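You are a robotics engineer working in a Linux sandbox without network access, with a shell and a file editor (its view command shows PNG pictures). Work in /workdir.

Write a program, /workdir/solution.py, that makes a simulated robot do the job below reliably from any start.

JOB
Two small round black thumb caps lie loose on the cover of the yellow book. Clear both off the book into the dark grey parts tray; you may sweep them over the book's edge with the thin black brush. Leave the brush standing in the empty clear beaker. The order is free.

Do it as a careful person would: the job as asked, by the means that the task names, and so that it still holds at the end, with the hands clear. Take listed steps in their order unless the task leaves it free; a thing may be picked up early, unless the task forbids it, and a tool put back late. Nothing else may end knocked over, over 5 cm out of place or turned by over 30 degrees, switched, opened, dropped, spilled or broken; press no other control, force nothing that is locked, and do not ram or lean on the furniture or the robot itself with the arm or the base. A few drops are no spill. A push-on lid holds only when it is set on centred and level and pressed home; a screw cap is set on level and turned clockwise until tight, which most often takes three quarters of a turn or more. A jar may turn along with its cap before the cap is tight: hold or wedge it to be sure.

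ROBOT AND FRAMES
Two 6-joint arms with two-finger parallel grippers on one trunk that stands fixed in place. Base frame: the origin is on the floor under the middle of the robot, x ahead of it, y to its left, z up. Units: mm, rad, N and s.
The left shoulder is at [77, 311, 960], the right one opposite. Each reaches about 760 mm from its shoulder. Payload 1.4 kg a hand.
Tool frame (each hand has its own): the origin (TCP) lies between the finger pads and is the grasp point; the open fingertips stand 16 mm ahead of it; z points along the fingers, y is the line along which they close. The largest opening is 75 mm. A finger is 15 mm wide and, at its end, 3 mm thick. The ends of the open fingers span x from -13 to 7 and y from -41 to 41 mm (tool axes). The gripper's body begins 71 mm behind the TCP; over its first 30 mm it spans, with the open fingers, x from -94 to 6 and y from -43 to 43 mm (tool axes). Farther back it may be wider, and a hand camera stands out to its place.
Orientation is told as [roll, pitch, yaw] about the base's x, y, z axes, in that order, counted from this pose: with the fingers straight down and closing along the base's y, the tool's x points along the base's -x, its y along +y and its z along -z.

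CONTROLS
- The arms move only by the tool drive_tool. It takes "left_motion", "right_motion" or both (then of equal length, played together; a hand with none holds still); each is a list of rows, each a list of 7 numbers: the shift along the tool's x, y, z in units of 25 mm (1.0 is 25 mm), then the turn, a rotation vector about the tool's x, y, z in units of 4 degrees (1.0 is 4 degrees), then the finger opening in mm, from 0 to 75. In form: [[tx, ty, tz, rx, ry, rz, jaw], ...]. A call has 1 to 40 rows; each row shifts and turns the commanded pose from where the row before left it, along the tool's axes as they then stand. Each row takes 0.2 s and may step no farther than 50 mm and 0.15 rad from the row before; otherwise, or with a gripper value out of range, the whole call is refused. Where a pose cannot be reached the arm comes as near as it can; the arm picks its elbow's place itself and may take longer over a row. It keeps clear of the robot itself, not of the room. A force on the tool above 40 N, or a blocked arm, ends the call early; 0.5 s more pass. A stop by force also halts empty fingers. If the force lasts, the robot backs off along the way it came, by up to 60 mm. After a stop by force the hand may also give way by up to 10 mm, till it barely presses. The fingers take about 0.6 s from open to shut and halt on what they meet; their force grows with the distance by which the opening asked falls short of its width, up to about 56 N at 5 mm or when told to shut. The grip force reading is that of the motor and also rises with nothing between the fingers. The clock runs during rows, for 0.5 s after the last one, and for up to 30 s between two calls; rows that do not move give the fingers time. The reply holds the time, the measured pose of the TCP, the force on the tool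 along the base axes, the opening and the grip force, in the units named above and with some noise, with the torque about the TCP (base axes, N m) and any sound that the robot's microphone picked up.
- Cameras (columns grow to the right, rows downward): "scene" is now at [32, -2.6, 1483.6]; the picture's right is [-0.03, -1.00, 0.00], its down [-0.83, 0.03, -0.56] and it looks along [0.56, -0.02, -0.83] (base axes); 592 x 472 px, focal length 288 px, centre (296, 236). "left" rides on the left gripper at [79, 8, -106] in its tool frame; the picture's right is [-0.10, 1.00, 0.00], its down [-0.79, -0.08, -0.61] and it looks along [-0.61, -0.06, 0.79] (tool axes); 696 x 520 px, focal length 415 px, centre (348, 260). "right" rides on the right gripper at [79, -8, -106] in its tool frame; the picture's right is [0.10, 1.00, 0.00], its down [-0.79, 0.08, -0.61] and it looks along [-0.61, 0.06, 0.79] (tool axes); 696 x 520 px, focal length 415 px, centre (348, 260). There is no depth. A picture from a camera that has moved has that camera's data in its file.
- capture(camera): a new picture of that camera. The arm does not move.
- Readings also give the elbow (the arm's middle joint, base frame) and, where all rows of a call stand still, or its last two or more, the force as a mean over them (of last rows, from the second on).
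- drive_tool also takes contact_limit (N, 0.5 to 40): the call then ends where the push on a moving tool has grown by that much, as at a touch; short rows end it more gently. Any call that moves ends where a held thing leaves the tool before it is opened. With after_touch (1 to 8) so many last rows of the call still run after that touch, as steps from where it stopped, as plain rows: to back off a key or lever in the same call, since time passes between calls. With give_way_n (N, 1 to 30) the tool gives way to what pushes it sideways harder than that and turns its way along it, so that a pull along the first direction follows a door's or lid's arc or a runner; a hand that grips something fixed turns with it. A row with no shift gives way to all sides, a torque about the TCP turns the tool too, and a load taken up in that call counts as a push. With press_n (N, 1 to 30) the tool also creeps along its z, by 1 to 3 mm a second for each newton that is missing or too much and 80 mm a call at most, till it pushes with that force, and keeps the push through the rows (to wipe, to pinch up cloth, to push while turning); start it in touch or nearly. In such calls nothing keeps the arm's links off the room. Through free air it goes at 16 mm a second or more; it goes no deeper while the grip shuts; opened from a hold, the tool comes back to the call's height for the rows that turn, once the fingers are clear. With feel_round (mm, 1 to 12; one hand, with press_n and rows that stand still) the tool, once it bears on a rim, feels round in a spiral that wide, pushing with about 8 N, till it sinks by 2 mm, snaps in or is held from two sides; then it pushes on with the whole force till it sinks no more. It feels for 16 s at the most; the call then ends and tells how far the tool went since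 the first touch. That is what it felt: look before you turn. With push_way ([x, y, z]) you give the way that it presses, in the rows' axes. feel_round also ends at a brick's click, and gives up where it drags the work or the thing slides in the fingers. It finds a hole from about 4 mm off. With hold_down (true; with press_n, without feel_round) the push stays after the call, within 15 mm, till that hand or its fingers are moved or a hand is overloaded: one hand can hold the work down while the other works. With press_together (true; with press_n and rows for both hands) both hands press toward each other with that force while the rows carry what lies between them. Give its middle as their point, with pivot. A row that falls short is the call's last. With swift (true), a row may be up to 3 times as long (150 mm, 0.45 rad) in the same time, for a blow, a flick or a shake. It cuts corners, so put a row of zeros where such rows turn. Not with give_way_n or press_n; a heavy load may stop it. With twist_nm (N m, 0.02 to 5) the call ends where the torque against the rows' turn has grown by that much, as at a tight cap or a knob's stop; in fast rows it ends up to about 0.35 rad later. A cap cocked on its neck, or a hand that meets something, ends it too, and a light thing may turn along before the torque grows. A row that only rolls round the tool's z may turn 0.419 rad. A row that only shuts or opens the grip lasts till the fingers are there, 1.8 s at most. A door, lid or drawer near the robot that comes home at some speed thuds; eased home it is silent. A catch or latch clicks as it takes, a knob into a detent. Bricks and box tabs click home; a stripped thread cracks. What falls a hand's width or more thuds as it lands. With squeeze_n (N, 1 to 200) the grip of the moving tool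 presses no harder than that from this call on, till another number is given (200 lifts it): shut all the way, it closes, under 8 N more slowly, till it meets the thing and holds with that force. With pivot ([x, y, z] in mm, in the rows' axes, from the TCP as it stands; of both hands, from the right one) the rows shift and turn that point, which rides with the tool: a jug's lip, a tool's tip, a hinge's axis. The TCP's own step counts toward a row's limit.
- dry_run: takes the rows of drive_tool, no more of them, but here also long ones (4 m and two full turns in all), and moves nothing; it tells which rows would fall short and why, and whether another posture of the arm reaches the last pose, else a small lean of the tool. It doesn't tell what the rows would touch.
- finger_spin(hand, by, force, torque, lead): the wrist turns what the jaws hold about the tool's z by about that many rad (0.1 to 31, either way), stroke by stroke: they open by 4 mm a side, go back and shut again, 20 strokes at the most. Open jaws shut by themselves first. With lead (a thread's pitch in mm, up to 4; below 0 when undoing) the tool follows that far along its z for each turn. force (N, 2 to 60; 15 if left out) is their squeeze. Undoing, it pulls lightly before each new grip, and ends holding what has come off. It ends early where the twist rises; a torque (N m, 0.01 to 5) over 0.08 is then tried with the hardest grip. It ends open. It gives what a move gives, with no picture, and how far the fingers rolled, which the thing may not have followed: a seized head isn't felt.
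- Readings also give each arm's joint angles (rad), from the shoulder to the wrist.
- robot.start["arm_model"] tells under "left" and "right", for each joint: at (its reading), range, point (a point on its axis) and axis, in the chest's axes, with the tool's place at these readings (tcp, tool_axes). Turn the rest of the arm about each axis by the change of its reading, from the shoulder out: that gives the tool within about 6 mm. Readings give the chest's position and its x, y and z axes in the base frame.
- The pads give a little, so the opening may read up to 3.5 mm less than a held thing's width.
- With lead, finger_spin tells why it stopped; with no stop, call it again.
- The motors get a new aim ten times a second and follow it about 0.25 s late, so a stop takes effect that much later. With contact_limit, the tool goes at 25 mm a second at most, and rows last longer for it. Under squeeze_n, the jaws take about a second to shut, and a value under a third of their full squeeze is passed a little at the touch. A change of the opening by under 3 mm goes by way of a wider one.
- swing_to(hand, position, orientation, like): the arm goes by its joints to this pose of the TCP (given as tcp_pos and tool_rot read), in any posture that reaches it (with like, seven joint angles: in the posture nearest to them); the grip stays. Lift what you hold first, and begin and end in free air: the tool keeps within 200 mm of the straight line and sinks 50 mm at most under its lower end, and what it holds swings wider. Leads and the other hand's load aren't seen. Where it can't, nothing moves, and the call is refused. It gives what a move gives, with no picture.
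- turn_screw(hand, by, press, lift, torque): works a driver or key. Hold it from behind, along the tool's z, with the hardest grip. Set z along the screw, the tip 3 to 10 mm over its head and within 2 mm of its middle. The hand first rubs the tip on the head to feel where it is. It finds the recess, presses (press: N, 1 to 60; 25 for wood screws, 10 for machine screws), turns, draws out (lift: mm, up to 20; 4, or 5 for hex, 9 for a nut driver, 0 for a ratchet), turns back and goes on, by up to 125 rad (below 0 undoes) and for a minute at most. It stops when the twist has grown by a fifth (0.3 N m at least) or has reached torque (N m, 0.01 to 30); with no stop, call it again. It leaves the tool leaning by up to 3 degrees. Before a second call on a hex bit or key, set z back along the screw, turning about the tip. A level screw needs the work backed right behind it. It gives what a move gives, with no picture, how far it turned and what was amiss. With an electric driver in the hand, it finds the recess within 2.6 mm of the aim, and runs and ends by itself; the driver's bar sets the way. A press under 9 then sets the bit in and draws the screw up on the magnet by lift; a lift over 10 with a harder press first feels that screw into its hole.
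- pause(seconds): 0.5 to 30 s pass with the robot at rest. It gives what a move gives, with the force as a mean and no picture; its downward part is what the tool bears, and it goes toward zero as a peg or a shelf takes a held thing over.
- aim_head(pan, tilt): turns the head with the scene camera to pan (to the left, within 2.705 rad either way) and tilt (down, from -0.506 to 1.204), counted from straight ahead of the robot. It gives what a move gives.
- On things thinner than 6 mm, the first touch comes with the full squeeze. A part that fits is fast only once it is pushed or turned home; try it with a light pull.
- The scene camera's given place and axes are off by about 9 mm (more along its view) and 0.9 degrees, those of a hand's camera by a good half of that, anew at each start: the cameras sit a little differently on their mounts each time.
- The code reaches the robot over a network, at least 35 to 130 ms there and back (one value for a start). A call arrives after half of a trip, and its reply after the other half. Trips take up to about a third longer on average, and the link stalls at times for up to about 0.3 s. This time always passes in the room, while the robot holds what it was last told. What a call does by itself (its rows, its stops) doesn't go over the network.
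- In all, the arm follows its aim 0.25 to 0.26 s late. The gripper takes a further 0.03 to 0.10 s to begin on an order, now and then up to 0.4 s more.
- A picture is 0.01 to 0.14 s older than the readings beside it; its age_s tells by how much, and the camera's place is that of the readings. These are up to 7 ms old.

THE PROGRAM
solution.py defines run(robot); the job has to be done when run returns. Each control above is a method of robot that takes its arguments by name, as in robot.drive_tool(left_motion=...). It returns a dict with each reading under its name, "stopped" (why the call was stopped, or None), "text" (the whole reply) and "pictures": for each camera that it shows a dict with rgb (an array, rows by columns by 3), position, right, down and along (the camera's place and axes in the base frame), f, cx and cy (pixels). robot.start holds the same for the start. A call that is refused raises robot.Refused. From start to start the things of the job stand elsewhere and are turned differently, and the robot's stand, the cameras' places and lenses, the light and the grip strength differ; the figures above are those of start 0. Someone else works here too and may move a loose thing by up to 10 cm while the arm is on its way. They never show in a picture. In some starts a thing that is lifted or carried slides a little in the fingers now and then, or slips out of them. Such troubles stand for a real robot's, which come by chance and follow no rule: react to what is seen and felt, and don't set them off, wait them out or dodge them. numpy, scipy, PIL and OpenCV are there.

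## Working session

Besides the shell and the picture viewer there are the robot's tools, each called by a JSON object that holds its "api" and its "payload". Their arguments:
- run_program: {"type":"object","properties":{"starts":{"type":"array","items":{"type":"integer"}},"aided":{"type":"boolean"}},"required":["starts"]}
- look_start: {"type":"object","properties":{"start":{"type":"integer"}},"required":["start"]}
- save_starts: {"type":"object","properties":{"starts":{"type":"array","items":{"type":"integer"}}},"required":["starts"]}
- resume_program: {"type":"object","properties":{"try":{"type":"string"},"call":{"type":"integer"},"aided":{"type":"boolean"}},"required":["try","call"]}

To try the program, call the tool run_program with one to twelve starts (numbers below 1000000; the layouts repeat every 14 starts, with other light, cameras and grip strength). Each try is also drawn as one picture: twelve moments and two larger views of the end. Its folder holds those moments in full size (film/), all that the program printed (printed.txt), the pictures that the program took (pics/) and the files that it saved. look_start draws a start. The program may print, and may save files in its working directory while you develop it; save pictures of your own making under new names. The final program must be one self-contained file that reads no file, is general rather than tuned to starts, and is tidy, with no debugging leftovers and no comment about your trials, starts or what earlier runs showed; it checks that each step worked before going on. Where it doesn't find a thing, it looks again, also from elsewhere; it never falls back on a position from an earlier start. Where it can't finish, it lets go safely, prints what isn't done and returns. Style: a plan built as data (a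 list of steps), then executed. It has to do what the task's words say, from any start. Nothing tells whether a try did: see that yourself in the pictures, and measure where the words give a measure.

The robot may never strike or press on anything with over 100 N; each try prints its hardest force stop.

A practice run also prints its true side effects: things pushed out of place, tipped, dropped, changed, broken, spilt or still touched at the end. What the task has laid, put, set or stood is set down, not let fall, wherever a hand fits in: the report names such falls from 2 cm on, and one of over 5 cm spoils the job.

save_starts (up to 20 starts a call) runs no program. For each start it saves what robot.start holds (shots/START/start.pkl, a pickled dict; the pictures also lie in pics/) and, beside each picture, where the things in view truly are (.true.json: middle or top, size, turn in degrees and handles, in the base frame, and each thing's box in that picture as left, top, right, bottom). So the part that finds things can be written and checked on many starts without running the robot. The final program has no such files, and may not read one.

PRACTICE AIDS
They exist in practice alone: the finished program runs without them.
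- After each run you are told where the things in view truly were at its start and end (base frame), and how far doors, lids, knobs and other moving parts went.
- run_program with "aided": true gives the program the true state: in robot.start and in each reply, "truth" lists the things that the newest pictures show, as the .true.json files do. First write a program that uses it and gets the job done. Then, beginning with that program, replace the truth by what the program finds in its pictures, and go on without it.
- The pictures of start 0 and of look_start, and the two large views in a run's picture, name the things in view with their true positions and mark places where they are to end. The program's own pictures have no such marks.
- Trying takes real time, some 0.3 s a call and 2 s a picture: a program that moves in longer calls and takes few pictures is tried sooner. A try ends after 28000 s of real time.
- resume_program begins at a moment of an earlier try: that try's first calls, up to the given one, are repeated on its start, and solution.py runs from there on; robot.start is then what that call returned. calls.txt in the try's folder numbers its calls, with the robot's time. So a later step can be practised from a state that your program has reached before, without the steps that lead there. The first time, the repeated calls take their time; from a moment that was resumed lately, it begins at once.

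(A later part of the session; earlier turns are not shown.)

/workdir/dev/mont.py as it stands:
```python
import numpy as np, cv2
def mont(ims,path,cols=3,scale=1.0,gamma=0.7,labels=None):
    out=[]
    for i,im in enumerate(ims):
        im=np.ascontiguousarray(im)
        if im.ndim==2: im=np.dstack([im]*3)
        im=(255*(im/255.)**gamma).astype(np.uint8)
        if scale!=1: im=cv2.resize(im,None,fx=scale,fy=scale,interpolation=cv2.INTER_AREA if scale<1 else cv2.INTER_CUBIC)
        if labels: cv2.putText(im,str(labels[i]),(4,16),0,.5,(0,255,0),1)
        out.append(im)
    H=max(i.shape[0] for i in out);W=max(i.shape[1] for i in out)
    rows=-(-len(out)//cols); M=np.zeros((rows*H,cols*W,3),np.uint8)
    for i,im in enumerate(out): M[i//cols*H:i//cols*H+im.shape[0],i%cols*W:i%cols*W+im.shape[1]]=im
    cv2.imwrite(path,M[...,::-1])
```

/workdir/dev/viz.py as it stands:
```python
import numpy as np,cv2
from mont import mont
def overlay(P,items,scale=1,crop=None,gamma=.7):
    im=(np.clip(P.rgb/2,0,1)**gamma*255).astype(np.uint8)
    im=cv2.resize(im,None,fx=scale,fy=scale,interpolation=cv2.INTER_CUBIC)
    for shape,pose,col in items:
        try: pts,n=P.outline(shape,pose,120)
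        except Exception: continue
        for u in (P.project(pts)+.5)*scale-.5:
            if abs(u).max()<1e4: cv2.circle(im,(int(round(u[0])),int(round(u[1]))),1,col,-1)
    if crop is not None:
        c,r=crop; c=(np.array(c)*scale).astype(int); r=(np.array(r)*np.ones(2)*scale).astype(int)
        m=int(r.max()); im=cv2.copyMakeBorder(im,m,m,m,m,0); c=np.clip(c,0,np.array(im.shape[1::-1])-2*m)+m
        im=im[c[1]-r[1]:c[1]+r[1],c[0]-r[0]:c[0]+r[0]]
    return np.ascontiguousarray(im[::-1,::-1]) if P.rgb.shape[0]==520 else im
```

```bash
cd /workdir && cat src/70_job.py; cat mkdev; cat dev/wrap.py; cat dev/tr.py
```

```text
# ---------------------------------------------------------------- the robot at its job

PARK = {hand: Pose(np.array([280.0, 450 * side, 1000]), tool_axes(0, 0.3))
        for hand, side in SIDE.items()}
LIFT = 26.0                                     # how far a thing is raised from where it lay
CLEAR_HEIGHT = TABLE_Z + BEAKER_HEIGHT + 15     # over all things of the job
OTHER = {"left": "right", "right": "left"}
# Ways to see the table: the head's pan and tilt, or a hand and the y that it looks at.
OVERVIEWS = [("scene", (-0.1, 0.45)), ("scene", (0.3, 0.55)), ("scene", (-0.45, 0.55)),
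             ("scene", (0.0, 0.85)), ("right", -180), ("left", 100)]


class Camera:
    """Takes pictures, put right for its colour cast and for how it sits on its mount."""

    def __init__(self, robot, name, arm=None):
        self.robot, self.name, self.arm = robot, name, arm
        self.gain, self.mount_error = np.full(3, 1 / 128), np.zeros(3)
        self.calibrated = False

    def picture(self):
        shot = self.robot.capture(camera=self.name)["pictures"][self.name]
        picture = Picture(shot, self.gain, self.mount_error)
        if self.arm and self.calibrated:
            picture.wobble = 3.5 * DEG
            picture.cover(self.arm.pose, hand_shape(self.arm.width))
        return picture

    def calibrate(self):
        picture = self.picture()
        if self.arm:
            self.mount_error += find_mount_error(picture, self.arm.pose, self.arm.width)
        self.gain *= table_gain(picture)
        self.calibrated = True


class Job:
    """The robot with what it knows of the table, and the actions and checks of the plan."""

    def __init__(self, robot):
        self.robot = robot
        self.arms = {hand: Arm(robot, hand) for hand in SIDE}
        self.cameras = {name: Camera(robot, name, self.arms.get(name)) for name in (*SIDE, "scene")}
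        self.layout = Layout()
        self.surveyed = False       # whether the layout can be trusted
        self.grip = None            # how the thing in hand was taken
        self.held = None            # its pose in tool axes
        self.brush_look = BRUSH_LOOK
        self.setbacks = 0

    # ---- looking

    def park(self, hand):
        arm = self.arms[hand]
        if not self.parked(hand):
            arm.travel(PARK[hand], self.layout)
        if arm.opening < 75:
            arm.set_fingers(75)

    def parked(self, hand):
        return np.linalg.norm(self.arms[hand].pose.p - PARK[hand].p) < 25

    def park_both(self):
        for hand in SIDE:
            self.park(hand)

    def hands_clear(self):
        return all(map(self.parked, SIDE))

    def calibrate_cameras(self):
        self.robot.aim_head(pan=0.0, tilt=0.8)
        for camera in self.cameras.values():
            if not camera.calibrated:
                if camera.arm and self.setbacks:
                    camera.arm.travel(Pose(PARK[camera.name].p + [30, 0, 30],
                                           tool_axes(0, 0.3 + 0.1 * self.setbacks)), self.layout)
                camera.calibrate()

    def cameras_calibrated(self):
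        return all(camera.calibrated for camera in self.cameras.values())

    def aim_hand(self, hand, target, distance, tilt, heading=None):
        """Bring an open hand's camera to bear on a target."""
        arm, other = self.arms[hand], self.arms[OTHER[hand]]
        arm.travel(viewpoint(self.layout, hand, other, target, distance, tilt, heading), self.layout)
        if arm.opening < 75:
            arm.set_fingers(75)

    def survey(self, *names):
        """Find the things afresh, looking from more places until the named ones are found."""
        self.park_both()
        layout = Layout(beaker_filled=self.layout.beaker_filled)
        for count in range(len(OVERVIEWS)):
            camera, aim = OVERVIEWS[(self.setbacks % 4 + count) % len(OVERVIEWS)]
            if camera == "scene":
                self.robot.aim_head(pan=aim[0], tilt=aim[1])
            else:
                self.aim_hand(camera, WORK_MIDDLE + aim * Y, 470, 0)
            find_things(self.cameras[camera].picture(), layout, self.layout)
            self.park_both()
            if all(getattr(layout, name) for name in names):
                break
        self.layout, self.surveyed = layout, True

    def require(self, *names):
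        for name in names:
            if not getattr(self.layout, name):
                raise Setback(f"no {name} in sight")

    # ---- holding

    def grasp(self, grip, widths, squeeze, shape):
        """Shut the fingers on a thing whose points are given in its own frame, and lift it."""
        arm = self.arms[grip.hand]
        arm.set_fingers(0, squeeze_n=squeeze)
        if not widths[0] < arm.width < widths[1]:
            arm.set_fingers(arm.width + 25)
            raise Setback("the fingers missed")
        held = arm.pose.inverse() @ grip.thing
        held.p[1] = 0
        arm.load = np.vstack([swivelled(held, angle * DEG).outward(shape) for angle in (-25, 0, 25)])
        self.grip, self.held = replace(grip, tool=arm.pose), held
        arm.slide(arm.pose + LIFT * Z, SLOW)

    def release(self, retreat=STANDOFF * Z):
        arm = self.arms[self.grip.hand]
        arm.load, self.grip = np.empty((0, 3)), None
        arm.set_fingers(max(arm.width + 12, CAP_RELEASE))
        arm.slide(arm.pose + retreat)

    def put_back(self):
        """Set the thing in hand down where it was taken from."""
        arm, tool = self.arms[self.grip.hand], self.grip.tool
        if arm.width > EMPTY_WIDTH:
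            self.park(OTHER[arm.hand])
            if self.layout.clearance(arm.pose.outward(arm.load)) < 0:
                arm.rise(CLEAR_HEIGHT)
            arm.travel(tool + LIFT * Z, self.layout, GENTLE, ample=20)
            arm.settle(tool + 6 * Z, 3)
            arm.slide(tool, SLOW)
        self.release()

    def put_down(self):
        """Set the thing in hand down on whatever is under it."""
        arm = self.arms[self.grip.hand]
        try:
            if arm.width > EMPTY_WIDTH:
                arm.touch_down(arm.pose, 300)
        finally:
            self.release()

    def recover(self):
        """After a setback: empty the hands safely, draw them back and doubt what was seen."""
        self.setbacks, self.surveyed = self.setbacks + 1, False
        for empty_hand in [self.put_back] * 3 + [self.put_down] * 2:
            try:
                if self.grip:
                    empty_hand()
                for arm in self.arms.values():
                    arm.rise(CLEAR_HEIGHT)
                return self.park_both()
            except Setback as setback:
                print(f"While drawing back: {setback}")

    # ---- the caps

    def caps_in_tray(self):
        """Look for both caps, from more places if need be; tell whether they are in the tray."""
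        if not self.surveyed:
            self.survey("book", "tray", "beaker")
        self.require("book", "tray")
        layout, caps = self.layout, []
        first = "left" if self.parked("right") else "right"
        for hand, distance in ((first, 320), (OTHER[first], 320), (OTHER[first], 450), (first, 450)):
            self.park(OTHER[hand])
            self.aim_hand(hand, (layout.book.p + layout.tray.p) / 2, distance, 0)
            picture = self.cameras[hand].picture()
            tray = find_tray(picture, layout.tray, distance / 6)
            if tray.score < 0.45:
                raise Setback("the tray is not where it was")
            picture.camera = layout.tray @ tray.pose.inverse() @ picture.camera
            seen = find_caps_in_tray(picture, layout.tray)
            seen += islice(find_loose_caps(picture, layout, distance > 400), 2 - len(seen))
            caps = max(caps, seen, key=len)
            if len(caps) == 2:
                break
        layout.caps = caps
        return sum(map(layout.in_tray, caps)) == 2

    def take_cap(self):
        """Close in on a loose cap, measuring it anew on the way down, and lift it."""
        loose = [cap for cap in self.layout.caps if not self.layout.in_tray(cap)]
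        if not loose:
            raise Setback("a thumb cap is not in sight")
        grip = best_grip((grip for cap in loose for grip in cap_grips(self.layout, cap)), "cap")
        arm, camera, cap = self.arms[grip.hand], self.cameras[grip.hand], grip.thing
        self.park(OTHER[grip.hand])
        arm.opening = CAP_OPENING
        arm.travel(grip.tool + STANDOFF * Z, self.layout)
        self.layout.caps = [other for other in self.layout.caps if other is not cap]

        picture = camera.picture()
        nearby = 1 + sum(np.linalg.norm(other.p - cap.p) < 80 for other in self.layout.caps)
        matches = find_caps(picture, lambda look: find_near(picture, look, cap, 45, look.yaws), 0.52)
        seen = min(islice(matches, nearby), key=lambda match: np.linalg.norm(match.pose.p - cap.p),
                   default=None)
        if not seen or np.linalg.norm(seen.pose.p - cap.p) > 42:
            raise Setback("the cap is not where it was")
        self.layout = self.layout.shifted(seen.upright.p - cap.p)
        tips = (CAP_TIP_HEIGHT if seen.look is CAP_LOOK else 5) * Z
        tool = fingertips_at(seen.upright.p + tips, grip.tool.R)
        for height in (22, 0, 0):
            arm.settle(tool + height * Z, 3 if height else 1.5)
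            seen = find_near(camera.picture(), seen.look, seen.pose, 8)
            if seen.score < 0.33:
                raise Setback("the cap is not where it was")
            tool = fingertips_at(seen.upright.p + tips, tool.R)
            if np.linalg.norm(arm.pose.inward(tool.p) * [1, 0.6, 1]) < 2.7:
                break
        self.grasp(replace(grip, thing=seen.upright), (12, 29), 25, lathed((CAP_RADIUS, 0)))

    def set_cap_in_tray(self):
        """Carry the cap low over the tray, measure the tray from there and set the cap down."""
        hand, foot, tilt = self.grip.hand, self.held.p, np.arccos(-self.grip.tool.R[2, 2])
        arm = self.arms[hand]
        place, _ = cap_place(self.layout, hand, foot, tilt)
        arm.travel(tray_lookout(self.layout, hand, place), self.layout, GENTLE, ample=10)
        picture = self.cameras[hand].picture()
        picture.cover(arm.pose @ self.held, CAP_LOOK.parts, 16)
        tray = find_tray(picture, self.layout.tray, 45)
        if tray.score < 0.4:
            raise Setback("the tray is not where it was")
        self.layout = replace(self.layout.shifted(tray.upright.p - self.layout.tray.p),
                              tray=tray.upright)
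        place, cost = cap_place(self.layout, hand, foot, tilt)
        if not np.isfinite(cost):
            raise Setback("no place in the tray can be reached")
        arm.slide(place + STANDOFF * Z)
        arm.settle(place + 10 * Z, 2.5)
        arm.slide(place, SLOW)
        self.release()

    # ---- the brush

    def brush_in_beaker(self):
        """Tell whether two cameras see the brush standing in the beaker."""
        self.survey("beaker")
        self.require("beaker")
        layout, witnesses = self.layout, 0
        for camera in ("scene", "right", "left"):
            if camera in SIDE:
                self.park(OTHER[camera])
                self.aim_hand(camera, layout.beaker.p + 50 * Z, 350, 0)
            picture = self.cameras[camera].picture()
            rim = find_near(picture, BEAKER_LOOK, layout.beaker, 50)
            witnesses += rim.score > 0.2 and find_standing_brush(picture, rim.pose).score > 0.45
            if witnesses == 2 or layout.brush and not (witnesses or layout.beaker_filled):
                break
        layout.beaker_filled = witnesses > 0
        return witnesses == 2

    def take_brush(self):
        """Find the brush's ends, pinch it near one of them off the table, and lift it."""
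        if not (self.layout.brush and self.layout.tray):
            self.survey("beaker", "brush", "tray")
        self.require("beaker", "brush")
        brush = self.layout.brush
        hand = "left" if brush.p[1] > 100 else "right"
        across = brush.R[:, 1] * np.sign(brush.R[:, 1] @ (brush.p - shoulder(hand)))
        self.park(OTHER[hand])
        self.aim_hand(hand, brush.p, 290, 0, bearing(across))
        seen = find_lying_brush(self.cameras[hand].picture(), brush)
        if seen.score < 0.62:
            raise Setback("the brush is not where it was")
        self.brush_look = seen.look
        self.layout.brush = Pose(brush.p, seen.upright.R)
        grip = best_grip(brush_grips(self.layout), "brush")
        arm = self.arms[grip.hand]
        self.park(OTHER[grip.hand])
        arm.opening = BRUSH_OPENING
        arm.travel(grip.tool + BRUSH_STANDOFF * Z, self.layout)

        picture = self.cameras[grip.hand].picture()
        seen = find_near(picture, seen.look, grip.thing + (seen.pose.p - brush.p) / 2, 25,
                         np.arange(-6, 7, 3) * DEG)
        if seen.score < 0.22:
            raise Setback("the brush is not where it was")
        tool = set_down(picture, seen, brush.p[2]) @ grip.thing.inverse() @ grip.tool
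        arm.slide(tool + 40 * Z)
        arm.settle(tool + 20 * Z, 3)
        arm.touch_down(tool, 35)
        felt = set_down(picture, seen, arm.pose.outward(finger_points(0))[:, 2].min())
        self.layout = replace(self.layout.shifted(felt.p - brush.p), brush=None)
        self.grasp(replace(grip, thing=felt), (3.5, 19), 200, np.vstack(seen.look.parts))

    def sight_brush(self, arm):
        """By the head and the free hand: how far the brush is off the beaker, and has swivelled."""
        held, tool, beaker = self.held, arm.pose, self.layout.beaker
        tip, way = brush_tip(held)
        marks, views = np.array([tip, tip - BEAKER_HEIGHT * way]), []
        for camera in ("scene", OTHER[arm.hand]):
            picture = self.cameras[camera].picture()
            brush = find_held_brush(picture, self.brush_look, tool, held)
            drift = picture.across(tool.p) @ ((brush.pose @ held.inverse()).p - tool.p)
            rim = find_near(picture, BEAKER_LOOK, beaker + drift, 50)
            if brush.score > 0.38 and rim.score > 0.34:
                drift = picture.across(beaker.p + BEAKER_HEIGHT * Z) @ (rim.upright.p - beaker.p)
                views.append([(picture, seen - drift)
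                              for seen in brush.pose.outward(held.inward(marks))])
        if not views:
            return None
        low, high = tool.inward(np.array([*map(triangulate, zip(*views), tool.outward(marks))]))
        return tool.R @ (low - tip), np.arctan2(np.cross(way, low - high)[1], way @ (low - high))

    def line_up_brush(self, arm):
        """Hold the brush upright over the beaker, by sight; give the tool's pose with it inside."""
        over = None
        for _ in range(6):
            if not over:
                over, inside, cost = brush_place(self.layout, arm.hand, self.held)
                if not np.isfinite(cost):
                    raise Setback("the beaker cannot be reached")
                arm.travel(over, self.layout, GENTLE)
                self.aim_hand(OTHER[arm.hand], self.layout.beaker.p, 450, 0, SIDE[arm.hand] * 60 * DEG)
            arm.settle(over, 3)
            sighting = self.sight_brush(arm)
            if not sighting:
                raise Setback("the brush is not seen over the beaker")
            miss, swivel = sighting
            if abs(swivel) > 9 * DEG:
                self.held, over = swivelled(self.held, swivel), None
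                continue
            self.layout.beaker, over, inside = self.layout.beaker - miss, over - miss, inside - miss
            if np.linalg.norm(miss) < 8:
                return inside
        raise Setback("the brush does not line up with the beaker")

    def stand_brush_in_beaker(self):
        """Lower the brush into the beaker, see that it is in there and let it go."""
        arm = self.arms[self.grip.hand]
        inside = self.line_up_brush(arm)
        self.layout.beaker_filled = True
        arm.settle(inside + 14 * Z, 3)
        sighting = self.sight_brush(arm)
        if sighting and np.linalg.norm(sighting[0][:2]) > BEAKER_RADIUS:
            raise Setback("the brush went down beside the beaker")
        arm.slide(inside, SLOW)
        self.release(60 * Z - 30 * inside.R[:, 2])


# ---------------------------------------------------------------- the plan

@dataclass
class Step:
    """Something that is to hold, how to tell, and the actions that bring it nearer."""
    goal: str
    holds: Callable
    actions: list
    attempts: int


PLAN = [
    Step("cameras calibrated", Job.cameras_calibrated, [Job.park_both, Job.calibrate_cameras], 4),
    Step("both thumb caps in the tray", Job.caps_in_tray, [Job.take_cap, Job.set_cap_in_tray], 8),
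    Step("brush standing in the beaker", Job.brush_in_beaker,
         [Job.take_brush, Job.stand_brush_in_beaker], 6),
    Step("both thumb caps in the tray", Job.caps_in_tray, [Job.take_cap, Job.set_cap_in_tray], 3),
    Step("hands clear", Job.hands_clear, [Job.park_both], 3),
]


def carry_out(job, step):
    """Act until the step's goal is seen to hold or its attempts are used up."""
    for attempts_left in range(step.attempts, -1, -1):
        try:
            if step.holds(job):
                return True
            for action in step.actions if attempts_left else []:
                action(job)
        except Setback as setback:
            print(f"Setback on the way to '{step.goal}': {setback}")
            job.recover()
    return False


def run(robot):
    job = Job(robot)
    outcome = {step.goal: carry_out(job, step) for step in PLAN}
    for goal, done in outcome.items():
        print(f"{'Done' if done else 'NOT done'}: {goal}")
#!/bin/sh
cd /workdir && ./mk && cat src/*.py dev/wrap.py > solution.py && python3 -c "import ast;ast.parse(open('solution.py').read())"


# ======== development wrapper
import sys as _sys, pickle as _pickle, time as _time, traceback as _tb
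np.set_printoptions(precision=1, suppress=True, linewidth=170)
_OUT = []
def _p(*a): _OUT.append(' '.join(map(str, a)))
_print0 = print
def print(*a): _print0(*a); _p(*a)
_LOG = []; _JOB = []; _T = [0.0]; _EV = []
def _lookname(look):
    for k, v in globals().items():
        if v is look and k.endswith('LOOK'): return k
        if isinstance(v, list) and k.endswith('LOOKS'):
            for i, w in enumerate(v):
                if w is look: return f'{k}[{i}]'
    return None
def _plain(L): return {k: ((v.p.copy(), v.R.copy()) if isinstance(v, Pose) else [(c.p.copy(), c.R.copy()) for c in v] if isinstance(v, list) else v) for k, v in vars(L).items()}
class _Robot:
    def __init__(s, r): s.r = r; s.start = r.start; s.Refused = r.Refused; s.last = None; s.n = 0
    def __getattr__(s, name):
        f = getattr(s.r, name)
        def g(**k):
            out = f(**k); s.last = out; s.n += 1; _T[0] = out.get('time_s', _T[0])
            if name == 'drive_tool':
                h = 'left' if 'left_motion' in k else 'right'
                _EV.append(dict(n=s.n, t=_T[0], hand=h, rows=len(k[h + '_motion']), pos=out[h + '_tcp_pos'], force=out[h + '_force'], width=out[h + '_width'], text=out['text'],
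                                where=[f.name for f in _tb.extract_stack() if f.name not in ('g', 'w')][-6:]))
                for ln in out['text'].split('\n'):
                    if 'sound' in ln.lower() or 'heard' in ln.lower(): _p('      SOUND', s.n, ln)
            return out
        return g
_pic0 = Camera.picture
def _pic(self):
    P = _pic0(self); c = self.robot.last; job = _JOB[0]
    names = [f.name for f in _tb.extract_stack()]
    tag = [n for n in names if n in vars(Job) and n not in ('look', 'watch')][-1]
    P.entry = dict(tag=tag, cam=self.name, pic=c['pictures'][self.name], truth=c.get('truth'), gain=self.gain.copy(), mount=self.mount_error.copy(), calibrated=self.calibrated,
                   arms={h: (a.pose.p, a.pose.R, a.width) for h, a in job.arms.items()}, finds=[], layout=_plain(job.layout), call=self.robot.n, t=_T[0],
                   grip=job.grip and (job.grip.hand, (job.grip.tool.p, job.grip.tool.R), ((job.grip.tool @ job.held).p, (job.grip.tool @ job.held).R)))
    _LOG.append(P.entry); _p(f'   pic {len(_LOG) - 1} {tag} {self.name} call {self.robot.n}')
    return P
Camera.picture = _pic
_find0 = Picture.find
def _find(self, look, *a, **k):
    t = _time.process_time(); m = _find0(self, look, *a, **k); n = _lookname(look)
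    if hasattr(self, 'entry'): self.entry['finds'].append((n, m.pose.p, m.pose.R, float(m.score), self.camera.p.copy()))
    _p(f'      {n} {m.score:.2f} {m.pose.p} {bearing(m.pose.R[:, 0]) / DEG:.0f} ({_time.process_time() - t:.1f}s)')
    return m
Picture.find = _find
_fit0 = find_caps_in_tray
def find_caps_in_tray(P, tray):
    r = _fit0(P, tray)
    for c in r: _p(f'      IN 1.00 {c.p} 0 (0s)')
    return r
def _trace(name):
    f = getattr(Job, name)
    def w(self, *a, **k):
        _p(f'[{_T[0]:.0f}s #{self.robot.n}] {name}')
        r = f(self, *a, **k)
        if name == 'grasp': _p('   width', self.arms[self.grip.hand].width, self.grip.hand, 'tool', self.grip.tool.p, 'tilt %.0f' % (np.arccos(-self.grip.tool.R[2, 2]) / DEG), 'cost %.1f' % self.grip.cost)
        if r is not None: _p('   ->', (r[0], round(r[1] / DEG)) if name == 'sight_brush' else r)
        return r
    setattr(Job, name, w)
    for s in PLAN:
        s.actions = [w if x is f else x for x in s.actions]
        if s.holds is f: s.holds = w
for _n in vars(Job).copy():
    if _n not in ('__init__', 'park', 'parked', 'park_both', 'aim_hand', 'require', 'line_up_brush', 'cameras_calibrated', 'hands_clear') and callable(getattr(Job, _n)) and not _n.startswith('__'): _trace(_n)
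_init0 = Job.__init__
def _init(self, robot): _init0(self, robot); _JOB[:] = [self]
Job.__init__ = _init
_run0 = run
def run(robot):
    try: _run0(_Robot(robot))
    finally:
        open('trace.txt', 'w').write('\n'.join(_OUT) + '\n')
        _pickle.dump(_LOG, open('log.pkl', 'wb')); _pickle.dump(_EV, open('ev.pkl', 'wb'))
import re,sys
from lg import *
SH={'CAP_LOOK':'c','CAP_LOOKS[1]':'c1','CAP_LOOKS[2]':'c2','TRAY_LOOK':'T','TRAY_LOOKS[1]':'T1','BOOK_LOOK':'Bk','NOTEBOOK_LOOK':'N','BEAKER_LOOK':'G','BRUSH_LOOK':'b','STICK_LOOK':'st','None':'f'}
def tr(name,lo=0,hi=999):
    L=log(name); out=[]; cur=-1
    for ln in open(path(name)+'/trace.txt'):
        ln=ln.rstrip()
        m=re.match(r'   pic (\d+) (\w+) (\w+) call (\d+)',ln)
        if m:
            cur=int(m[1]); l=L[cur]; tt=''
            if 'cap' in l['tag']: tt=' '.join('%d,%d,%d'%(*t['centre'][:2],t['foot_top_z'][0])+('^%d'%t['tilt'] if t['tilt']>3 else '') for t in truth(l,'thumb cap'))
            if 'brush' in l['tag']: tt=' '.join('%d,%d,%d'%tuple(t['centre'])+'^%d'%t['tilt'] for t in truth(l,'antistatic brush'))
            out.append([cur,f"{m[1]} #{m[4]} {m[2][:10]} {m[3][0]} <{tt}>"]); continue
        m=re.match(r'      (\S+) (\S+) \[(.*)\] (\S+)',ln)
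        if m:
            n=SH.get(m[1],m[1].replace('BRUSH_LOOKS[','b').replace(']','')); s=float(m[2])
            if n[0]=='c' and s<.5 and out[-1][1][-1]!='>': continue
            t=f" {n}{s:.2f}".replace('0.','.')+('(%s)'%','.join('%.0f'%float(v) for v in m[3].split()) if n not in('N','Bk','f') else '')
            if t not in out[-1][1]: out[-1][1]+=t
            continue
        if ln.startswith('[') and not re.search('recover|put_back|release',ln): continue
        if '-> False' in ln: continue
        out.append([cur,'   '+ln.strip()])
    for c,s in out:
        if lo<=c<=hi: print(s[:210])
if __name__=='__main__': tr(sys.argv[1],*map(int,sys.argv[2:]))
```

```bash
cd /workdir && ./mkdev && echo ok
```

```text
ok
```

{"api": "run_program", "payload": {"starts": [0,4,9,11], "aided": true}}

```text
start 0: the program ran to its end; ended at 203 s after 96 calls; force stops 0; side effects: none; picture: runs/013_start0/film.png
truly, at the start (base frame, mm): thumb cap middle [630.0, 139.0, 794.0], turned -145.0 degrees; grey parts tray top [680.0, 26.0, 764.0], turned 0.0 degrees; thumb cap middle [689.0, 104.0, 794.0], turned 140.0 degrees; antistatic brush middle [534.0, -116.0, 758.0], turned -63.0 degrees; beaker top [710.0, -121.0, 754.0], turned -128.0 degrees; lab beaker middle [711.0, -120.0, 797.0], turned -128.0 degrees
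truly, at the end (base frame, mm): thumb cap middle [671.0, 14.0, 773.0], turned -121.0 degrees; grey parts tray top [680.0, 26.0, 764.0], turned 0.0 degrees; thumb cap middle [652.0, 40.0, 773.0], turned 162.0 degrees; antistatic brush middle [686.0, -130.0, 820.0], turned 19.0 degrees; beaker top [710.0, -121.0, 754.0], turned -128.0 degrees
truly, parts that move: thumb stick turns from 0 (shut) to 20 (open) degrees: -0 at the start, -0 to -0 on the way, -0 at the end; thumb stick turns from 0 (shut) to 20 (open) degrees: -0 at the start, -0 to -0 on the way, -0 at the end; ribbon cable turns from 0 (shut) to 50 (open) degrees: 0.1 at the start, 0.1 to 0.1 on the way, 0.1 at the end; ribbon loop turns from 0 (shut) to 50 (open) degrees: -0 at the start, -0 to -0 on the way, -0 at the end; flex contact pad turns from 0 (shut) to 50 (open) degrees: 1.5 at the start, 1.5 to 1.5 on the way, 1.5 at the end; tweezer leg turns from 0 (shut) to 4 (open) degrees: -0 at the start, -0 to -0 on the way, -0 at the end; thumb stick turns from 0 (shut) to 20 (open) degrees: -0 at the start, -0 to -0 on the way, -0 at the end; swivel cap turns from 0 (shut) to 360 (open) degrees: -0 at the start, -0 to -0 on the way, -0 at the end
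Setback on the way to 'both thumb caps in the tray': the cap is not where it was
Done: cameras calibrated
Done: both thumb caps in the tray
Done: brush standing in the beaker
Done: hands clear

start 4: the program ran to its end; ended at 200 s after 92 calls; force stops 0; side effects: none; picture: runs/013_start4/film.png
truly, at the start (base frame, mm): thumb cap middle [573.0, 99.0, 794.0], turned 46.0 degrees; grey parts tray top [630.0, -24.0, 764.0], turned 0.0 degrees; thumb cap middle [636.0, 122.0, 794.0], turned 41.0 degrees; antistatic brush middle [479.0, -120.0, 758.0], turned 84.0 degrees; beaker top [665.0, -174.0, 754.0], turned -12.0 degrees; paperback middle [584.0, 74.0, 774.0], turned 167.0 degrees; notebook middle [600.0, 50.0, 756.0], turned 0.0 degrees; parts tray middle [630.0, -24.0, 771.0], turned 0.0 degrees; lab beaker middle [663.0, -174.0, 797.0], turned -12.0 degrees
truly, at the end (base frame, mm): thumb cap middle [673.0, -11.0, 773.0], turned 44.0 degrees; grey parts tray top [635.0, -22.0, 764.0], turned 1.0 degrees; thumb cap middle [608.0, -23.0, 773.0], turned 48.0 degrees; antistatic brush middle [685.0, -171.0, 815.0], turned 36.0 degrees; beaker top [665.0, -174.0, 754.0], turned -12.0 degrees
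truly, parts that move: thumb stick turns from 0 (shut) to 20 (open) degrees: -0 at the start, -0 to -0 on the way, -0 at the end; ribbon cable turns from 0 (shut) to 50 (open) degrees: 0.1 at the start, 0.1 to 0.1 on the way, 0.1 at the end; thumb stick turns from 0 (shut) to 20 (open) degrees: -0 at the start, -0 to -0 on the way, -0 at the end; ribbon loop turns from 0 (shut) to 50 (open) degrees: -0 at the start, -0 to -0 on the way, -0 at the end; flex contact pad turns from 0 (shut) to 50 (open) degrees: 1.5 at the start, 1.5 to 1.5 on the way, 1.5 at the end; tweezer leg turns from 0 (shut) to 4 (open) degrees: -0 at the start, -0 to -0 on the way, -0 at the end; flex cable turns from 0 (shut) to 50 (open) degrees: -0 at the start, -0 to -0 on the way, -0 at the end; flex tail turns from 0 (shut) to 50 (open) degrees: -0 at the start, -0 to -0 on the way, -0 at the end
Done: cameras calibrated
Done: both thumb caps in the tray
Done: brush standing in the beaker
Done: hands clear

start 9: the program ran to its end; ended at 192 s after 95 calls; force stops 0; side effects: none; picture: runs/013_start9/film.png
truly, at the start (base frame, mm): thumb cap middle [588.0, 85.0, 794.0], turned -17.0 degrees; grey parts tray top [630.0, 26.0, 764.0], turned 0.0 degrees; thumb cap middle [521.0, 74.0, 794.0], turned -60.0 degrees; antistatic brush middle [523.0, -100.0, 758.0], turned 167.0 degrees; lab beaker middle [633.0, -247.0, 797.0], turned -95.0 degrees; parts tray middle [630.0, 26.0, 771.0], turned 0.0 degrees; paperback middle [584.0, 124.0, 774.0], turned 174.0 degrees; notebook middle [600.0, 100.0, 756.0], turned 0.0 degrees
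truly, at the end (base frame, mm): thumb cap middle [602.0, 34.0, 773.0], turned 1.0 degrees; grey parts tray top [630.0, 26.0, 764.0], turned 0.0 degrees; thumb cap middle [629.0, 15.0, 773.0], turned -40.0 degrees; antistatic brush middle [624.0, -269.0, 816.0], turned -143.0 degrees; beaker top [633.0, -249.0, 754.0], turned -95.0 degrees
truly, parts that move: thumb stick turns from 0 (shut) to 20 (open) degrees: -0 at the start, -0 to -0 on the way, -0 at the end; ribbon cable turns from 0 (shut) to 50 (open) degrees: 0.1 at the start, 0.1 to 0.1 on the way, 0.1 at the end; thumb stick turns from 0 (shut) to 20 (open) degrees: -0 at the start, -0 to -0 on the way, -0 at the end; ribbon loop turns from 0 (shut) to 50 (open) degrees: -0 at the start, -0 to -0 on the way, -0 at the end; flex contact pad turns from 0 (shut) to 50 (open) degrees: 1.5 at the start, 1.5 to 1.5 on the way, 1.5 at the end; tweezer leg turns from 0 (shut) to 4 (open) degrees: -0 at the start, -0 to -0 on the way, -0 at the end; thumb stick turns from 0 (shut) to 20 (open) degrees: -0 at the start, -0 to -0 on the way, -0 at the end; swivel cap turns from 0 (shut) to 360 (open) degrees: -0 at the start, -0 to -0 on the way, -0 at the end
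Done: cameras calibrated
Done: both thumb caps in the tray
Done: brush standing in the beaker
Done: hands clear

start 11: the program ran to its end; ended at 193 s after 93 calls; force stops 0; side effects: none; picture: runs/013_start11/film.png
truly, at the start (base frame, mm): thumb cap middle [522.0, 62.0, 794.0], turned 68.0 degrees; grey parts tray top [630.0, -24.0, 764.0], turned 0.0 degrees; thumb cap middle [601.0, 98.0, 794.0], turned -125.0 degrees; antistatic brush middle [530.0, -262.0, 758.0], turned -83.0 degrees; beaker top [682.0, -248.0, 754.0], turned -179.0 degrees; lab beaker middle [684.0, -248.0, 797.0], turned -179.0 degrees; parts tray middle [630.0, -24.0, 771.0], turned 0.0 degrees; paperback middle [584.0, 74.0, 774.0], turned 170.0 degrees; notebook middle [600.0, 50.0, 756.0], turned 0.0 degrees
truly, at the end (base frame, mm): thumb cap middle [647.0, -18.0, 773.0], turned 57.0 degrees; grey parts tray top [631.0, -23.0, 764.0], turned 0.0 degrees; thumb cap middle [607.0, -23.0, 773.0], turned -112.0 degrees; antistatic brush middle [665.0, -256.0, 815.0], turned -159.0 degrees; beaker top [682.0, -248.0, 754.0], turned -179.0 degrees
truly, parts that move: thumb stick turns from 0 (shut) to 20 (open) degrees: -0 at the start, -0 to -0 on the way, -0 at the end; thumb stick turns from 0 (shut) to 20 (open) degrees: -0 at the start, -0 to -0 on the way, -0 at the end; ribbon loop turns from 0 (shut) to 50 (open) degrees: -0 at the start, -0 to -0 on the way, -0 at the end; flex contact pad turns from 0 (shut) to 50 (open) degrees: 1.5 at the start, 1.5 to 1.5 on the way, 1.5 at the end; ribbon cable turns from 0 (shut) to 50 (open) degrees: 0.1 at the start, 0.1 to 0.1 on the way, 0.1 at the end; thumb stick turns from 0 (shut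) to 20 (open) degrees: -0 at the start, -0 to -0 on the way, -0 at the end; tweezer leg turns from 0 (shut) to 4 (open) degrees: -0 at the start, -0 to -0 on the way, -0 at the end; flex tail turns from 0 (shut) to 50 (open) degrees: -0 at the start, -0 to -0 on the way, -0 at the end
Done: cameras calibrated
Done: both thumb caps in the tray
Done: brush standing in the beaker
Done: hands clear
```

```bash
cd /workdir && ./py dev/tr.py 4; echo ======; ./py dev/tr.py 0 3 22
```

```text
0 #4 calibrate_ l <> f.61
1 #5 calibrate_ r <> f.71
2 #6 calibrate_ s <>
3 #8 survey s <> G.73(660,-172,754) b.84(490,-119,733) Bk.87 T.86(644,-24,748) N.33
4 #10 caps_in_tr l <573,99,785 636,122,785> T.71(628,-15,752) T1.70(629,-16,750) c.92(572,100,790) c.91(636,122,788)
5 #13 take_cap r <573,99,785 636,122,785> c.87(577,94,782) c.89(642,120,778)
6 #15 take_cap r <573,99,785 636,122,785> c.82(580,93,780)
7 #21 take_cap r <573,99,785 636,122,785> c.79(578,96,780)
   width 16.8 right tool [573.2  90.9 804.4] tilt 48 cost 1.4
8 #25 set_cap_in r <590,-47,817 636,122,785> T.59(651,-14,744) T1.57(635,-29,754)
   [59s #28] release
9 #33 caps_in_tr r <673,-11,764 636,122,785> T.83(639,-23,755) T1.78(634,-26,759) IN1.00(686,-4,745) c.88(652,131,769)
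10 #36 take_cap l <673,-11,764 636,122,785> c.91(635,122,780)
11 #38 take_cap l <673,-11,764 636,122,785> c.90(635,122,779)
12 #40 take_cap l <673,-11,764 636,122,785> c.90(637,124,778)
   width 16.5 left tool [627.7 124.6 800.3] tilt 40 cost 1.1
13 #44 set_cap_in l <673,-11,764 591,-27,811> T.60(635,-18,757) T1.65(636,-18,757)
   [97s #47] release
14 #52 caps_in_tr l <673,-11,764 608,-23,764> T.69(634,-12,751) T1.73(634,-12,751) IN1.00(610,-19,758) IN1.00(674,-5,758)
   -> True
15 #55 survey s <> G.81(674,-175,739) b.84(490,-119,732) Bk.93 T.86(649,-23,747) N.32
16 #56 brush_in_b s <479,-120,758^0> G.80(668,-174,744) st.27(661,-163,793)
17 #58 take_brush r <479,-120,758^0> b0.89(473,-125,749)
18 #60 take_brush r <479,-120,758^0> b0.36(484,-121,752)
   width 12.8 right tool [478.8 -72.6 767. ] tilt 5 cost 0.3
19 #70 sight_brus s <651,-171,953^83> b0.55(666,-168,943) G.65(657,-172,754)
20 #71 sight_brus l <651,-171,953^83> b0.75(668,-164,934) G.49(663,-162,731)
   -> (array([-7.9, -4.1,  8.9]), 0)
21 #74 sight_brus s <659,-170,944^83> b0.50(692,-172,914) G.72(663,-174,749)
22 #75 sight_brus l <659,-170,944^83> b0.76(667,-153,926) G.50(660,-159,732)
   -> (array([-4. ,  0.4,  1.8]), 0)
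23 #77 sight_brus s <659,-172,837^83> b0.56(694,-174,799) G.31(656,-174,760)
24 #78 sight_brus l <659,-172,837^83> b0.67(677,-170,807) G.54(663,-162,730)
   -> (array([-3.3,  1.2, -0.4]), 1)
   [166s #79] release
25 #86 survey s <> G.65(659,-171,754) b.70(746,-192,727) Bk.91 T.86(648,-23,748) N.32
26 #87 brush_in_b s <685,-171,815^115> G.70(667,-172,746) st.78(628,-181,791)
27 #89 brush_in_b r <685,-171,815^115> G.46(661,-179,736) st.79(603,-202,798)
   -> True
28 #91 caps_in_tr r <673,-11,764 608,-23,764> T.85(639,-24,752) T1.77(635,-26,756) IN1.00(612,-25,764) IN1.00(674,-12,764)
   -> True
   Done: cameras calibrated
   Done: both thumb caps in the tray
   Done: brush standing in the beaker
   Done: hands clear
======
3 #8 survey s <> G.81(717,-126,744) b.88(530,-120,750) Bk.80 T.83(688,23,748) N.29
4 #10 caps_in_tr l <630,139,785 689,104,785> T.74(683,14,770) T1.72(680,16,773) c.90(620,138,791) c.86(679,102,790)
5 #12 take_cap l <590,91,785 689,104,785> c.55(692,102,792) c.80(591,93,790)
   Setback on the way to 'both thumb caps in the tray': the cap is not where it was
   [22s #12] recover
6 #17 survey s <> G.65(708,-122,755) b.87(523,-118,768) Bk.81 T.86(693,22,749) N.28
7 #19 caps_in_tr l <590,91,785 689,104,785> T.71(683,14,769) T1.72(683,15,769) c.93(586,90,792) c.90(686,101,790)
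8 #21 take_cap l <590,91,785 689,104,785> c.87(590,88,793)
9 #23 take_cap l <590,91,785 689,104,785> c.85(590,88,791)
10 #25 take_cap l <590,91,785 689,104,785> c.81(589,89,790)
   width 16.6 left tool [583.3  90.3 813.2] tilt 44 cost 3.6
11 #29 set_cap_in l <630,24,812^12 689,104,785> T.65(681,20,771) T1.62(681,20,771)
   [65s #32] release
12 #37 caps_in_tr l <671,14,764 689,104,785> T.72(685,18,771) T1.72(685,17,770) IN1.00(669,9,773) c.89(687,99,798)
13 #39 take_cap l <671,14,764 689,104,785> c.93(691,104,792)
14 #42 take_cap l <671,14,764 689,104,785> c.63(690,104,793)
15 #45 take_cap l <671,14,764 689,104,785> c.52(689,104,792)
   width 16.6 left tool [682.3 106.2 815.1] tilt 48 cost 6.4
16 #49 set_cap_in l <671,14,764 630,47,812^5> T.71(680,20,772) T1.75(680,20,772)
   [98s #52] release
17 #57 caps_in_tr l <671,14,764 652,40,764> T.72(685,17,770) T1.72(684,18,771) IN1.00(670,8,773) IN1.00(653,35,773)
   -> True
18 #60 survey s <> G.63(698,-119,764) b.87(523,-118,768) Bk.83 T.86(693,22,749) N.27
19 #61 brush_in_b s <534,-116,758^0> G.67(715,-124,748) st.29(679,-87,800)
20 #63 take_brush r <534,-116,758^0> b0.90(536,-112,751)
21 #65 take_brush r <534,-116,758^0> b0.34(533,-118,762)
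   width 9.0 right tool [513.8 -70.4 766.4] tilt 1 cost 2.9
22 #78 sight_brus s <709,-121,938^87> b0.47(718,-119,940) G.61(691,-118,769)
```

View /workdir/runs/013_start4/film.png

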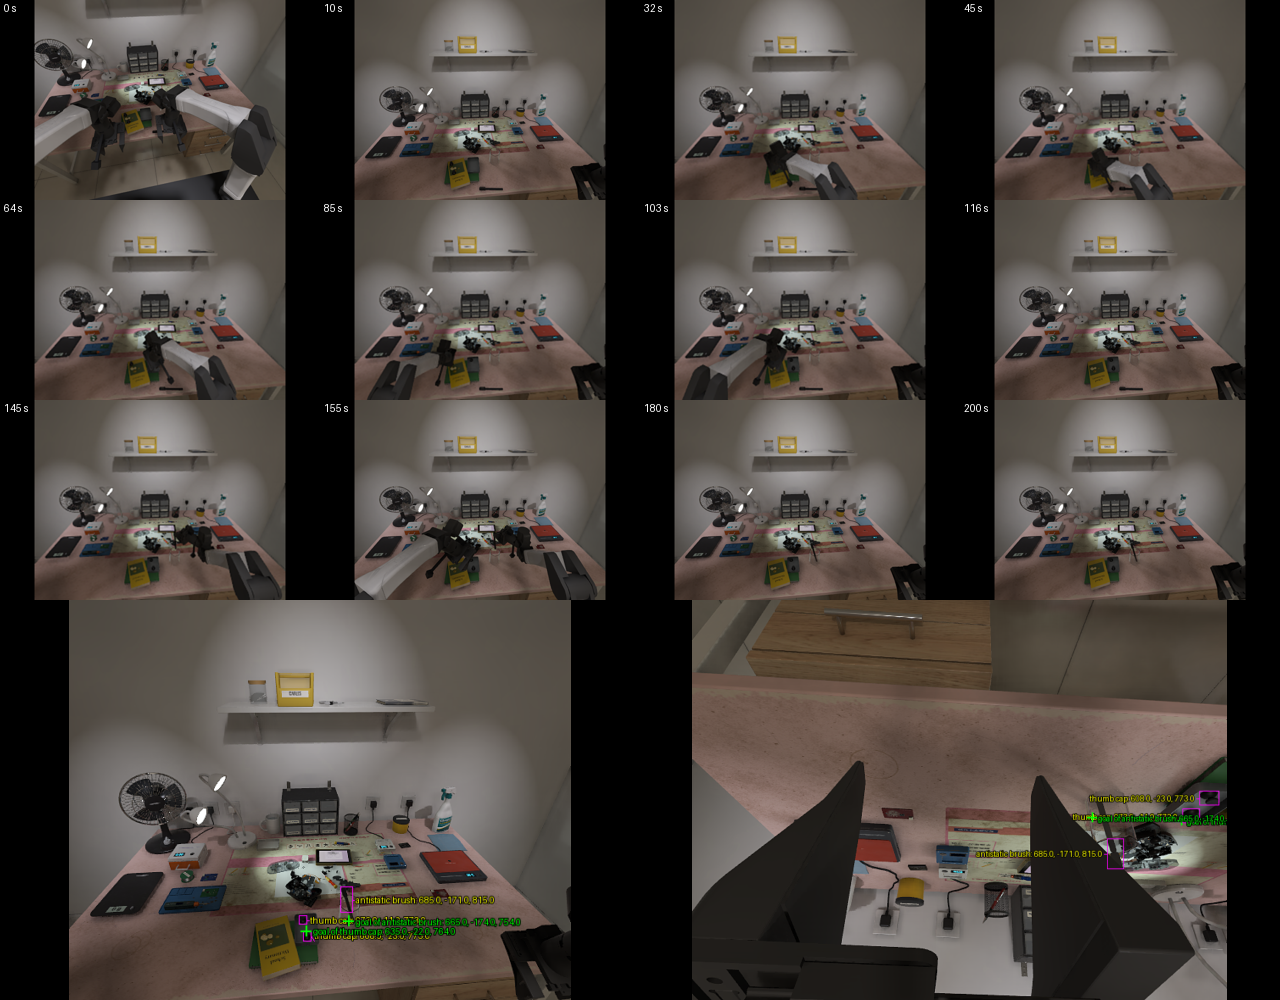

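```bash
cd /workdir && cat dev/lg.py dev/zoom.py; ./py dev/zoom.py 4:8:0 4:8:1 4:9:0 4:9:1 ; for s in 9 11; do ./py dev/tr.py $s 3 16; done
```

```text
import pickle,numpy as np,cv2,sys,glob,os
import core as S
from core import *
from viz import overlay
from mont import mont
np.set_printoptions(precision=1,suppress=True,linewidth=200)
def path(name):
    if name.isdigit(): return sorted(glob.glob(f'/workdir/runs/*_start{name}'))[-1]
    return '/workdir/runs/'+name
def log(name): return pickle.load(open(path(name)+'/log.pkl','rb'))
def ev(name): return pickle.load(open(path(name)+'/ev.pkl','rb'))
def picture(l):
    P=Picture(l['pic'],l['gain'],l['mount']); c=l['cam']
    if c!='scene' and l['calibrated']:
        p,R,w=l['arms'][c]; P.tool=Pose(p,R); P.wobble=3.5*DEG; P.cover(P.tool,hand_shape(w))
    return P
def layout(l):
    d=l['layout']; f=Layout.__dataclass_fields__
    return Layout(**{k:(Pose(*v) if isinstance(v,tuple) else [Pose(*c) for c in v] if isinstance(v,list) else v) for k,v in d.items() if k in f})
def truth(l,name): return [t for t in (l['truth'] or []) if t['name']==name]
def show(name,idx,out='/workdir/v.png',cols=3,scale=.6,least=.3,crop=None,zoom=1):
    L=log(name); ims=[]
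    for i in idx:
        l=L[i]; P=picture(l); items=[]
        for n,p,R,s,cp in l['finds']:
            if n and s>least: items.append((eval(n),Pose(p-cp+P.camera.p,R),(0,255,0) if s>.5 else (255,0,0)))
        cr=None
        if crop:
            cs=[P.project((it[1].p+it[0].height*it[1].R[:,2])[None])[0] for it in items] or [P.centre]
            cr=(np.mean(cs,axis=0),crop)
        ims.append(overlay(P,items,zoom,cr))
    mont(ims,out,cols,scale,1,[f"{i} {L[i]['tag']} {L[i]['cam']}" for i in idx])
if __name__=='__main__':
    kw=dict(a.split('=') for a in sys.argv[2:] if '=' in a); kw={k:eval(v) for k,v in kw.items()}
    show(sys.argv[1],[int(a) for a in sys.argv[2:] if '=' not in a],**kw)
from lg import *
def tile(P,items,centre,mm=24,size=256,stretch=True):
    c=P.project(centre[None])[0]; r=mm/P.pixel_size(centre); k=size/(2*r)
    M=np.array([[k,0,size/2-k*c[0]],[0,k,size/2-k*c[1]]])
    im=cv2.warpAffine(P.rgb,M,(size,size),flags=cv2.INTER_CUBIC)
    im=(np.clip(im/np.percentile(im,97),0,1)**.7*255).astype(np.uint8)
    for look,pose,col in items:
        for u in P.project(P.outline(look,pose,70)[0])@M[:,:2].T+M[:,2]: cv2.circle(im,(int(round(u[0])),int(round(u[1]))),1,col,-1)
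    return np.ascontiguousarray(im[::-1,::-1]) if P.rgb.shape[0]==520 else im
if __name__=='__main__':
    ims=[];lab=[]
    for a in sys.argv[1:]:
        n,i,*k=a.split(':'); l=log(n)[int(i)]; P=picture(l); nm,p,R,s,cp=l['finds'][int(k[0]) if k else 0]; look=eval(nm); pose=Pose(p-cp+P.camera.p,R)
        ims.append(tile(P,[(look,pose,(0,255,0))],pose.p+look.height*Z,24 if 'CAP' in nm else 70)); lab.append(f'{a} {s:.2f}')
    mont(ims,'/workdir/v.png',5,1,1,lab)
3 #8 survey s <> G.78(628,-252,734) b.86(510,-101,745) Bk.83 T.82(625,23,744) N.28
4 #10 caps_in_tr l <588,85,785 521,74,785> T.74(641,12,777) T1.74(640,12,778) c.95(500,72,790) c.77(567,82,788)
5 #12 take_cap l <588,85,785 521,74,785> c.89(523,63,799)
6 #14 take_cap l <588,85,785 521,74,785> c.90(522,66,796)
7 #16 take_cap l <588,85,785 521,74,785> c.93(522,66,795)
   width 16.6 left tool [515.7  70.6 819.1] tilt 36 cost 1.1
8 #20 set_cap_in l <588,85,785 600,16,811^17> T.67(629,13,779) T1.64(629,13,779)
   [46s #23] release
9 #28 caps_in_tr l <588,85,785 629,15,764> T.74(643,15,779) T1.74(643,14,779) IN1.00(627,3,781) c.93(622,6,786) c.77(584,74,804)
10 #30 take_cap l <588,85,785 629,15,764> c.81(594,77,797)
11 #32 take_cap l <588,85,785 629,15,764> c.85(592,79,795)
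12 #34 take_cap l <588,85,785 629,15,764> c.85(590,77,794)
13 #40 take_cap l <588,85,785 629,15,764> c.90(590,76,794)
   width 16.8 left tool [584.   80.4 816.4] tilt 32 cost 2.4
14 #44 set_cap_in l <593,41,813^5 629,15,764> T.70(634,13,777) T1.66(634,14,777)
   [82s #47] release
15 #52 caps_in_tr l <602,34,764 629,15,764> T.74(643,15,779) T1.72(642,15,780) IN1.00(631,3,778) IN1.00(606,23,778)
   -> True
16 #55 survey s <> G.78(628,-252,736) b.86(510,-101,746) Bk.89 T.83(626,23,743) N.27
3 #8 survey s <> G.54(684,-249,774) b.84(558,-275,734) Bk.89 T.84(661,-32,750) N.30
4 #10 caps_in_tr l <522,62,785 601,98,785> T.72(633,-15,751) T1.75(632,-14,752) c.92(542,59,793) c.91(621,92,791)
5 #13 take_cap r <522,62,785 601,98,785> c.92(521,60,782)
6 #15 take_cap r <522,62,785 601,98,785> c.87(522,59,781)
7 #18 take_cap r <522,62,785 601,98,785> c.88(524,58,780)
   width 16.4 right tool [518.2  55.3 807. ] tilt 44 cost 1.4
8 #22 set_cap_in r <580,-47,819 601,98,785> T.51(646,-11,744) T1.52(632,-27,753)
   [50s #26] release
9 #31 caps_in_tr r <647,-18,764 601,98,785> T.83(637,-29,743) T1.80(630,-34,750) IN1.00(647,-24,755) c.88(598,91,788)
10 #34 take_cap l <647,-18,764 601,98,785> c.88(602,99,781)
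11 #36 take_cap l <647,-18,764 601,98,785> c.84(603,98,780)
12 #38 take_cap l <647,-18,764 601,98,785> c.86(603,96,780)
   width 16.9 left tool [595.2  99.9 801.9] tilt 40 cost 1.1
13 #42 set_cap_in l <647,-18,764 589,-35,810^5> T.59(634,-21,762) T1.63(634,-21,762)
   [86s #45] release
14 #50 caps_in_tr l <647,-18,764 607,-23,764> T.71(634,-14,754) T1.71(636,-15,752) IN1.00(610,-20,764) IN1.00(650,-15,764)
   -> True
15 #53 survey s <> G.68(703,-257,753) b.84(558,-275,733) Bk.90 T.84(651,-32,764) N.30
16 #54 brush_in_b s <530,-262,758^0> G.64(694,-254,763) st.19(675,-226,762)
```

View /workdir/v.png

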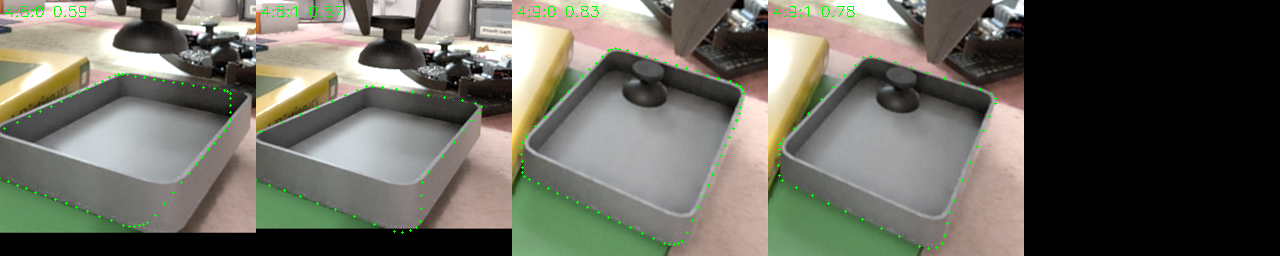

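```bash
cd /workdir && ls dev runs | head -120; cat dev/t_tray.py; ls shots | wc -l
```

```text
dev:
__pycache__
aided_main.py
collect.py
core.py
data.py
kin0.py
layouts.py
lg.py
lib0.py
mont.py
over.py
plancheck.py
probe1.py
t_f.py
t_f2.py
t_fing.py
t_fing2.py
t_fing3.py
t_fit.py
t_g.py
t_grips.py
t_hand.py
t_head.py
t_in.py
t_plan.py
t_prof.py
t_rim.py
t_rim2.py
t_rim3.py
t_sb.py
t_see.py
t_see2.py
t_see3.py
t_show.py
t_show2.py
t_tray.py
t_tri.py
t_watch.py
t_zoom.py
t_zoom2.py
t_zoom3.py
t_zoom4.py
tr.py
truepose.py
viz.py
wrap.py
zoom.py

runs:
002_start0
003_start0
004_start0
004_start10
004_start12
004_start7
005_start7
006_start10
007_start10
007_start3
007_start5
008_start0
008_start2
008_start4
009_start0
010_start20
010_start21
010_start22
010_start23
010_start25
010_start27
010_start29
010_start31
011_start0
012_start0
012_start1
012_start3
012_start6
013_start0
013_start11
013_start4
013_start9
from zoom import *
ims=[];lab=[]
for a in sys.argv[1:]:
    n,i=a.split(':'); l=log(n)[int(i)]; P=picture(l); L=layout(l)
    if l['grip']:
        h,t,c=l['grip']; P.cover(P.tool@Pose(*t).inverse()@Pose(*c),CAP_LOOK.parts,8)
    m=find_tray(P,L.tray,30 if l['grip'] else 50); tr=np.r_[truth(l,'grey parts tray')[0]['top'][:2],763]
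    d=(m.pose.p-tr)@unit(tr-P.camera.p)
    ims.append(tile(P,[(TRAY_LOOK,m.pose,(0,255,0))],m.pose.p+8*Z,78)); lab.append(f'{a[-8:]} {m.score:.2f} d{d:.0f}')
mont(ims,'/workdir/v.png',5,1,1,lab)
20
```

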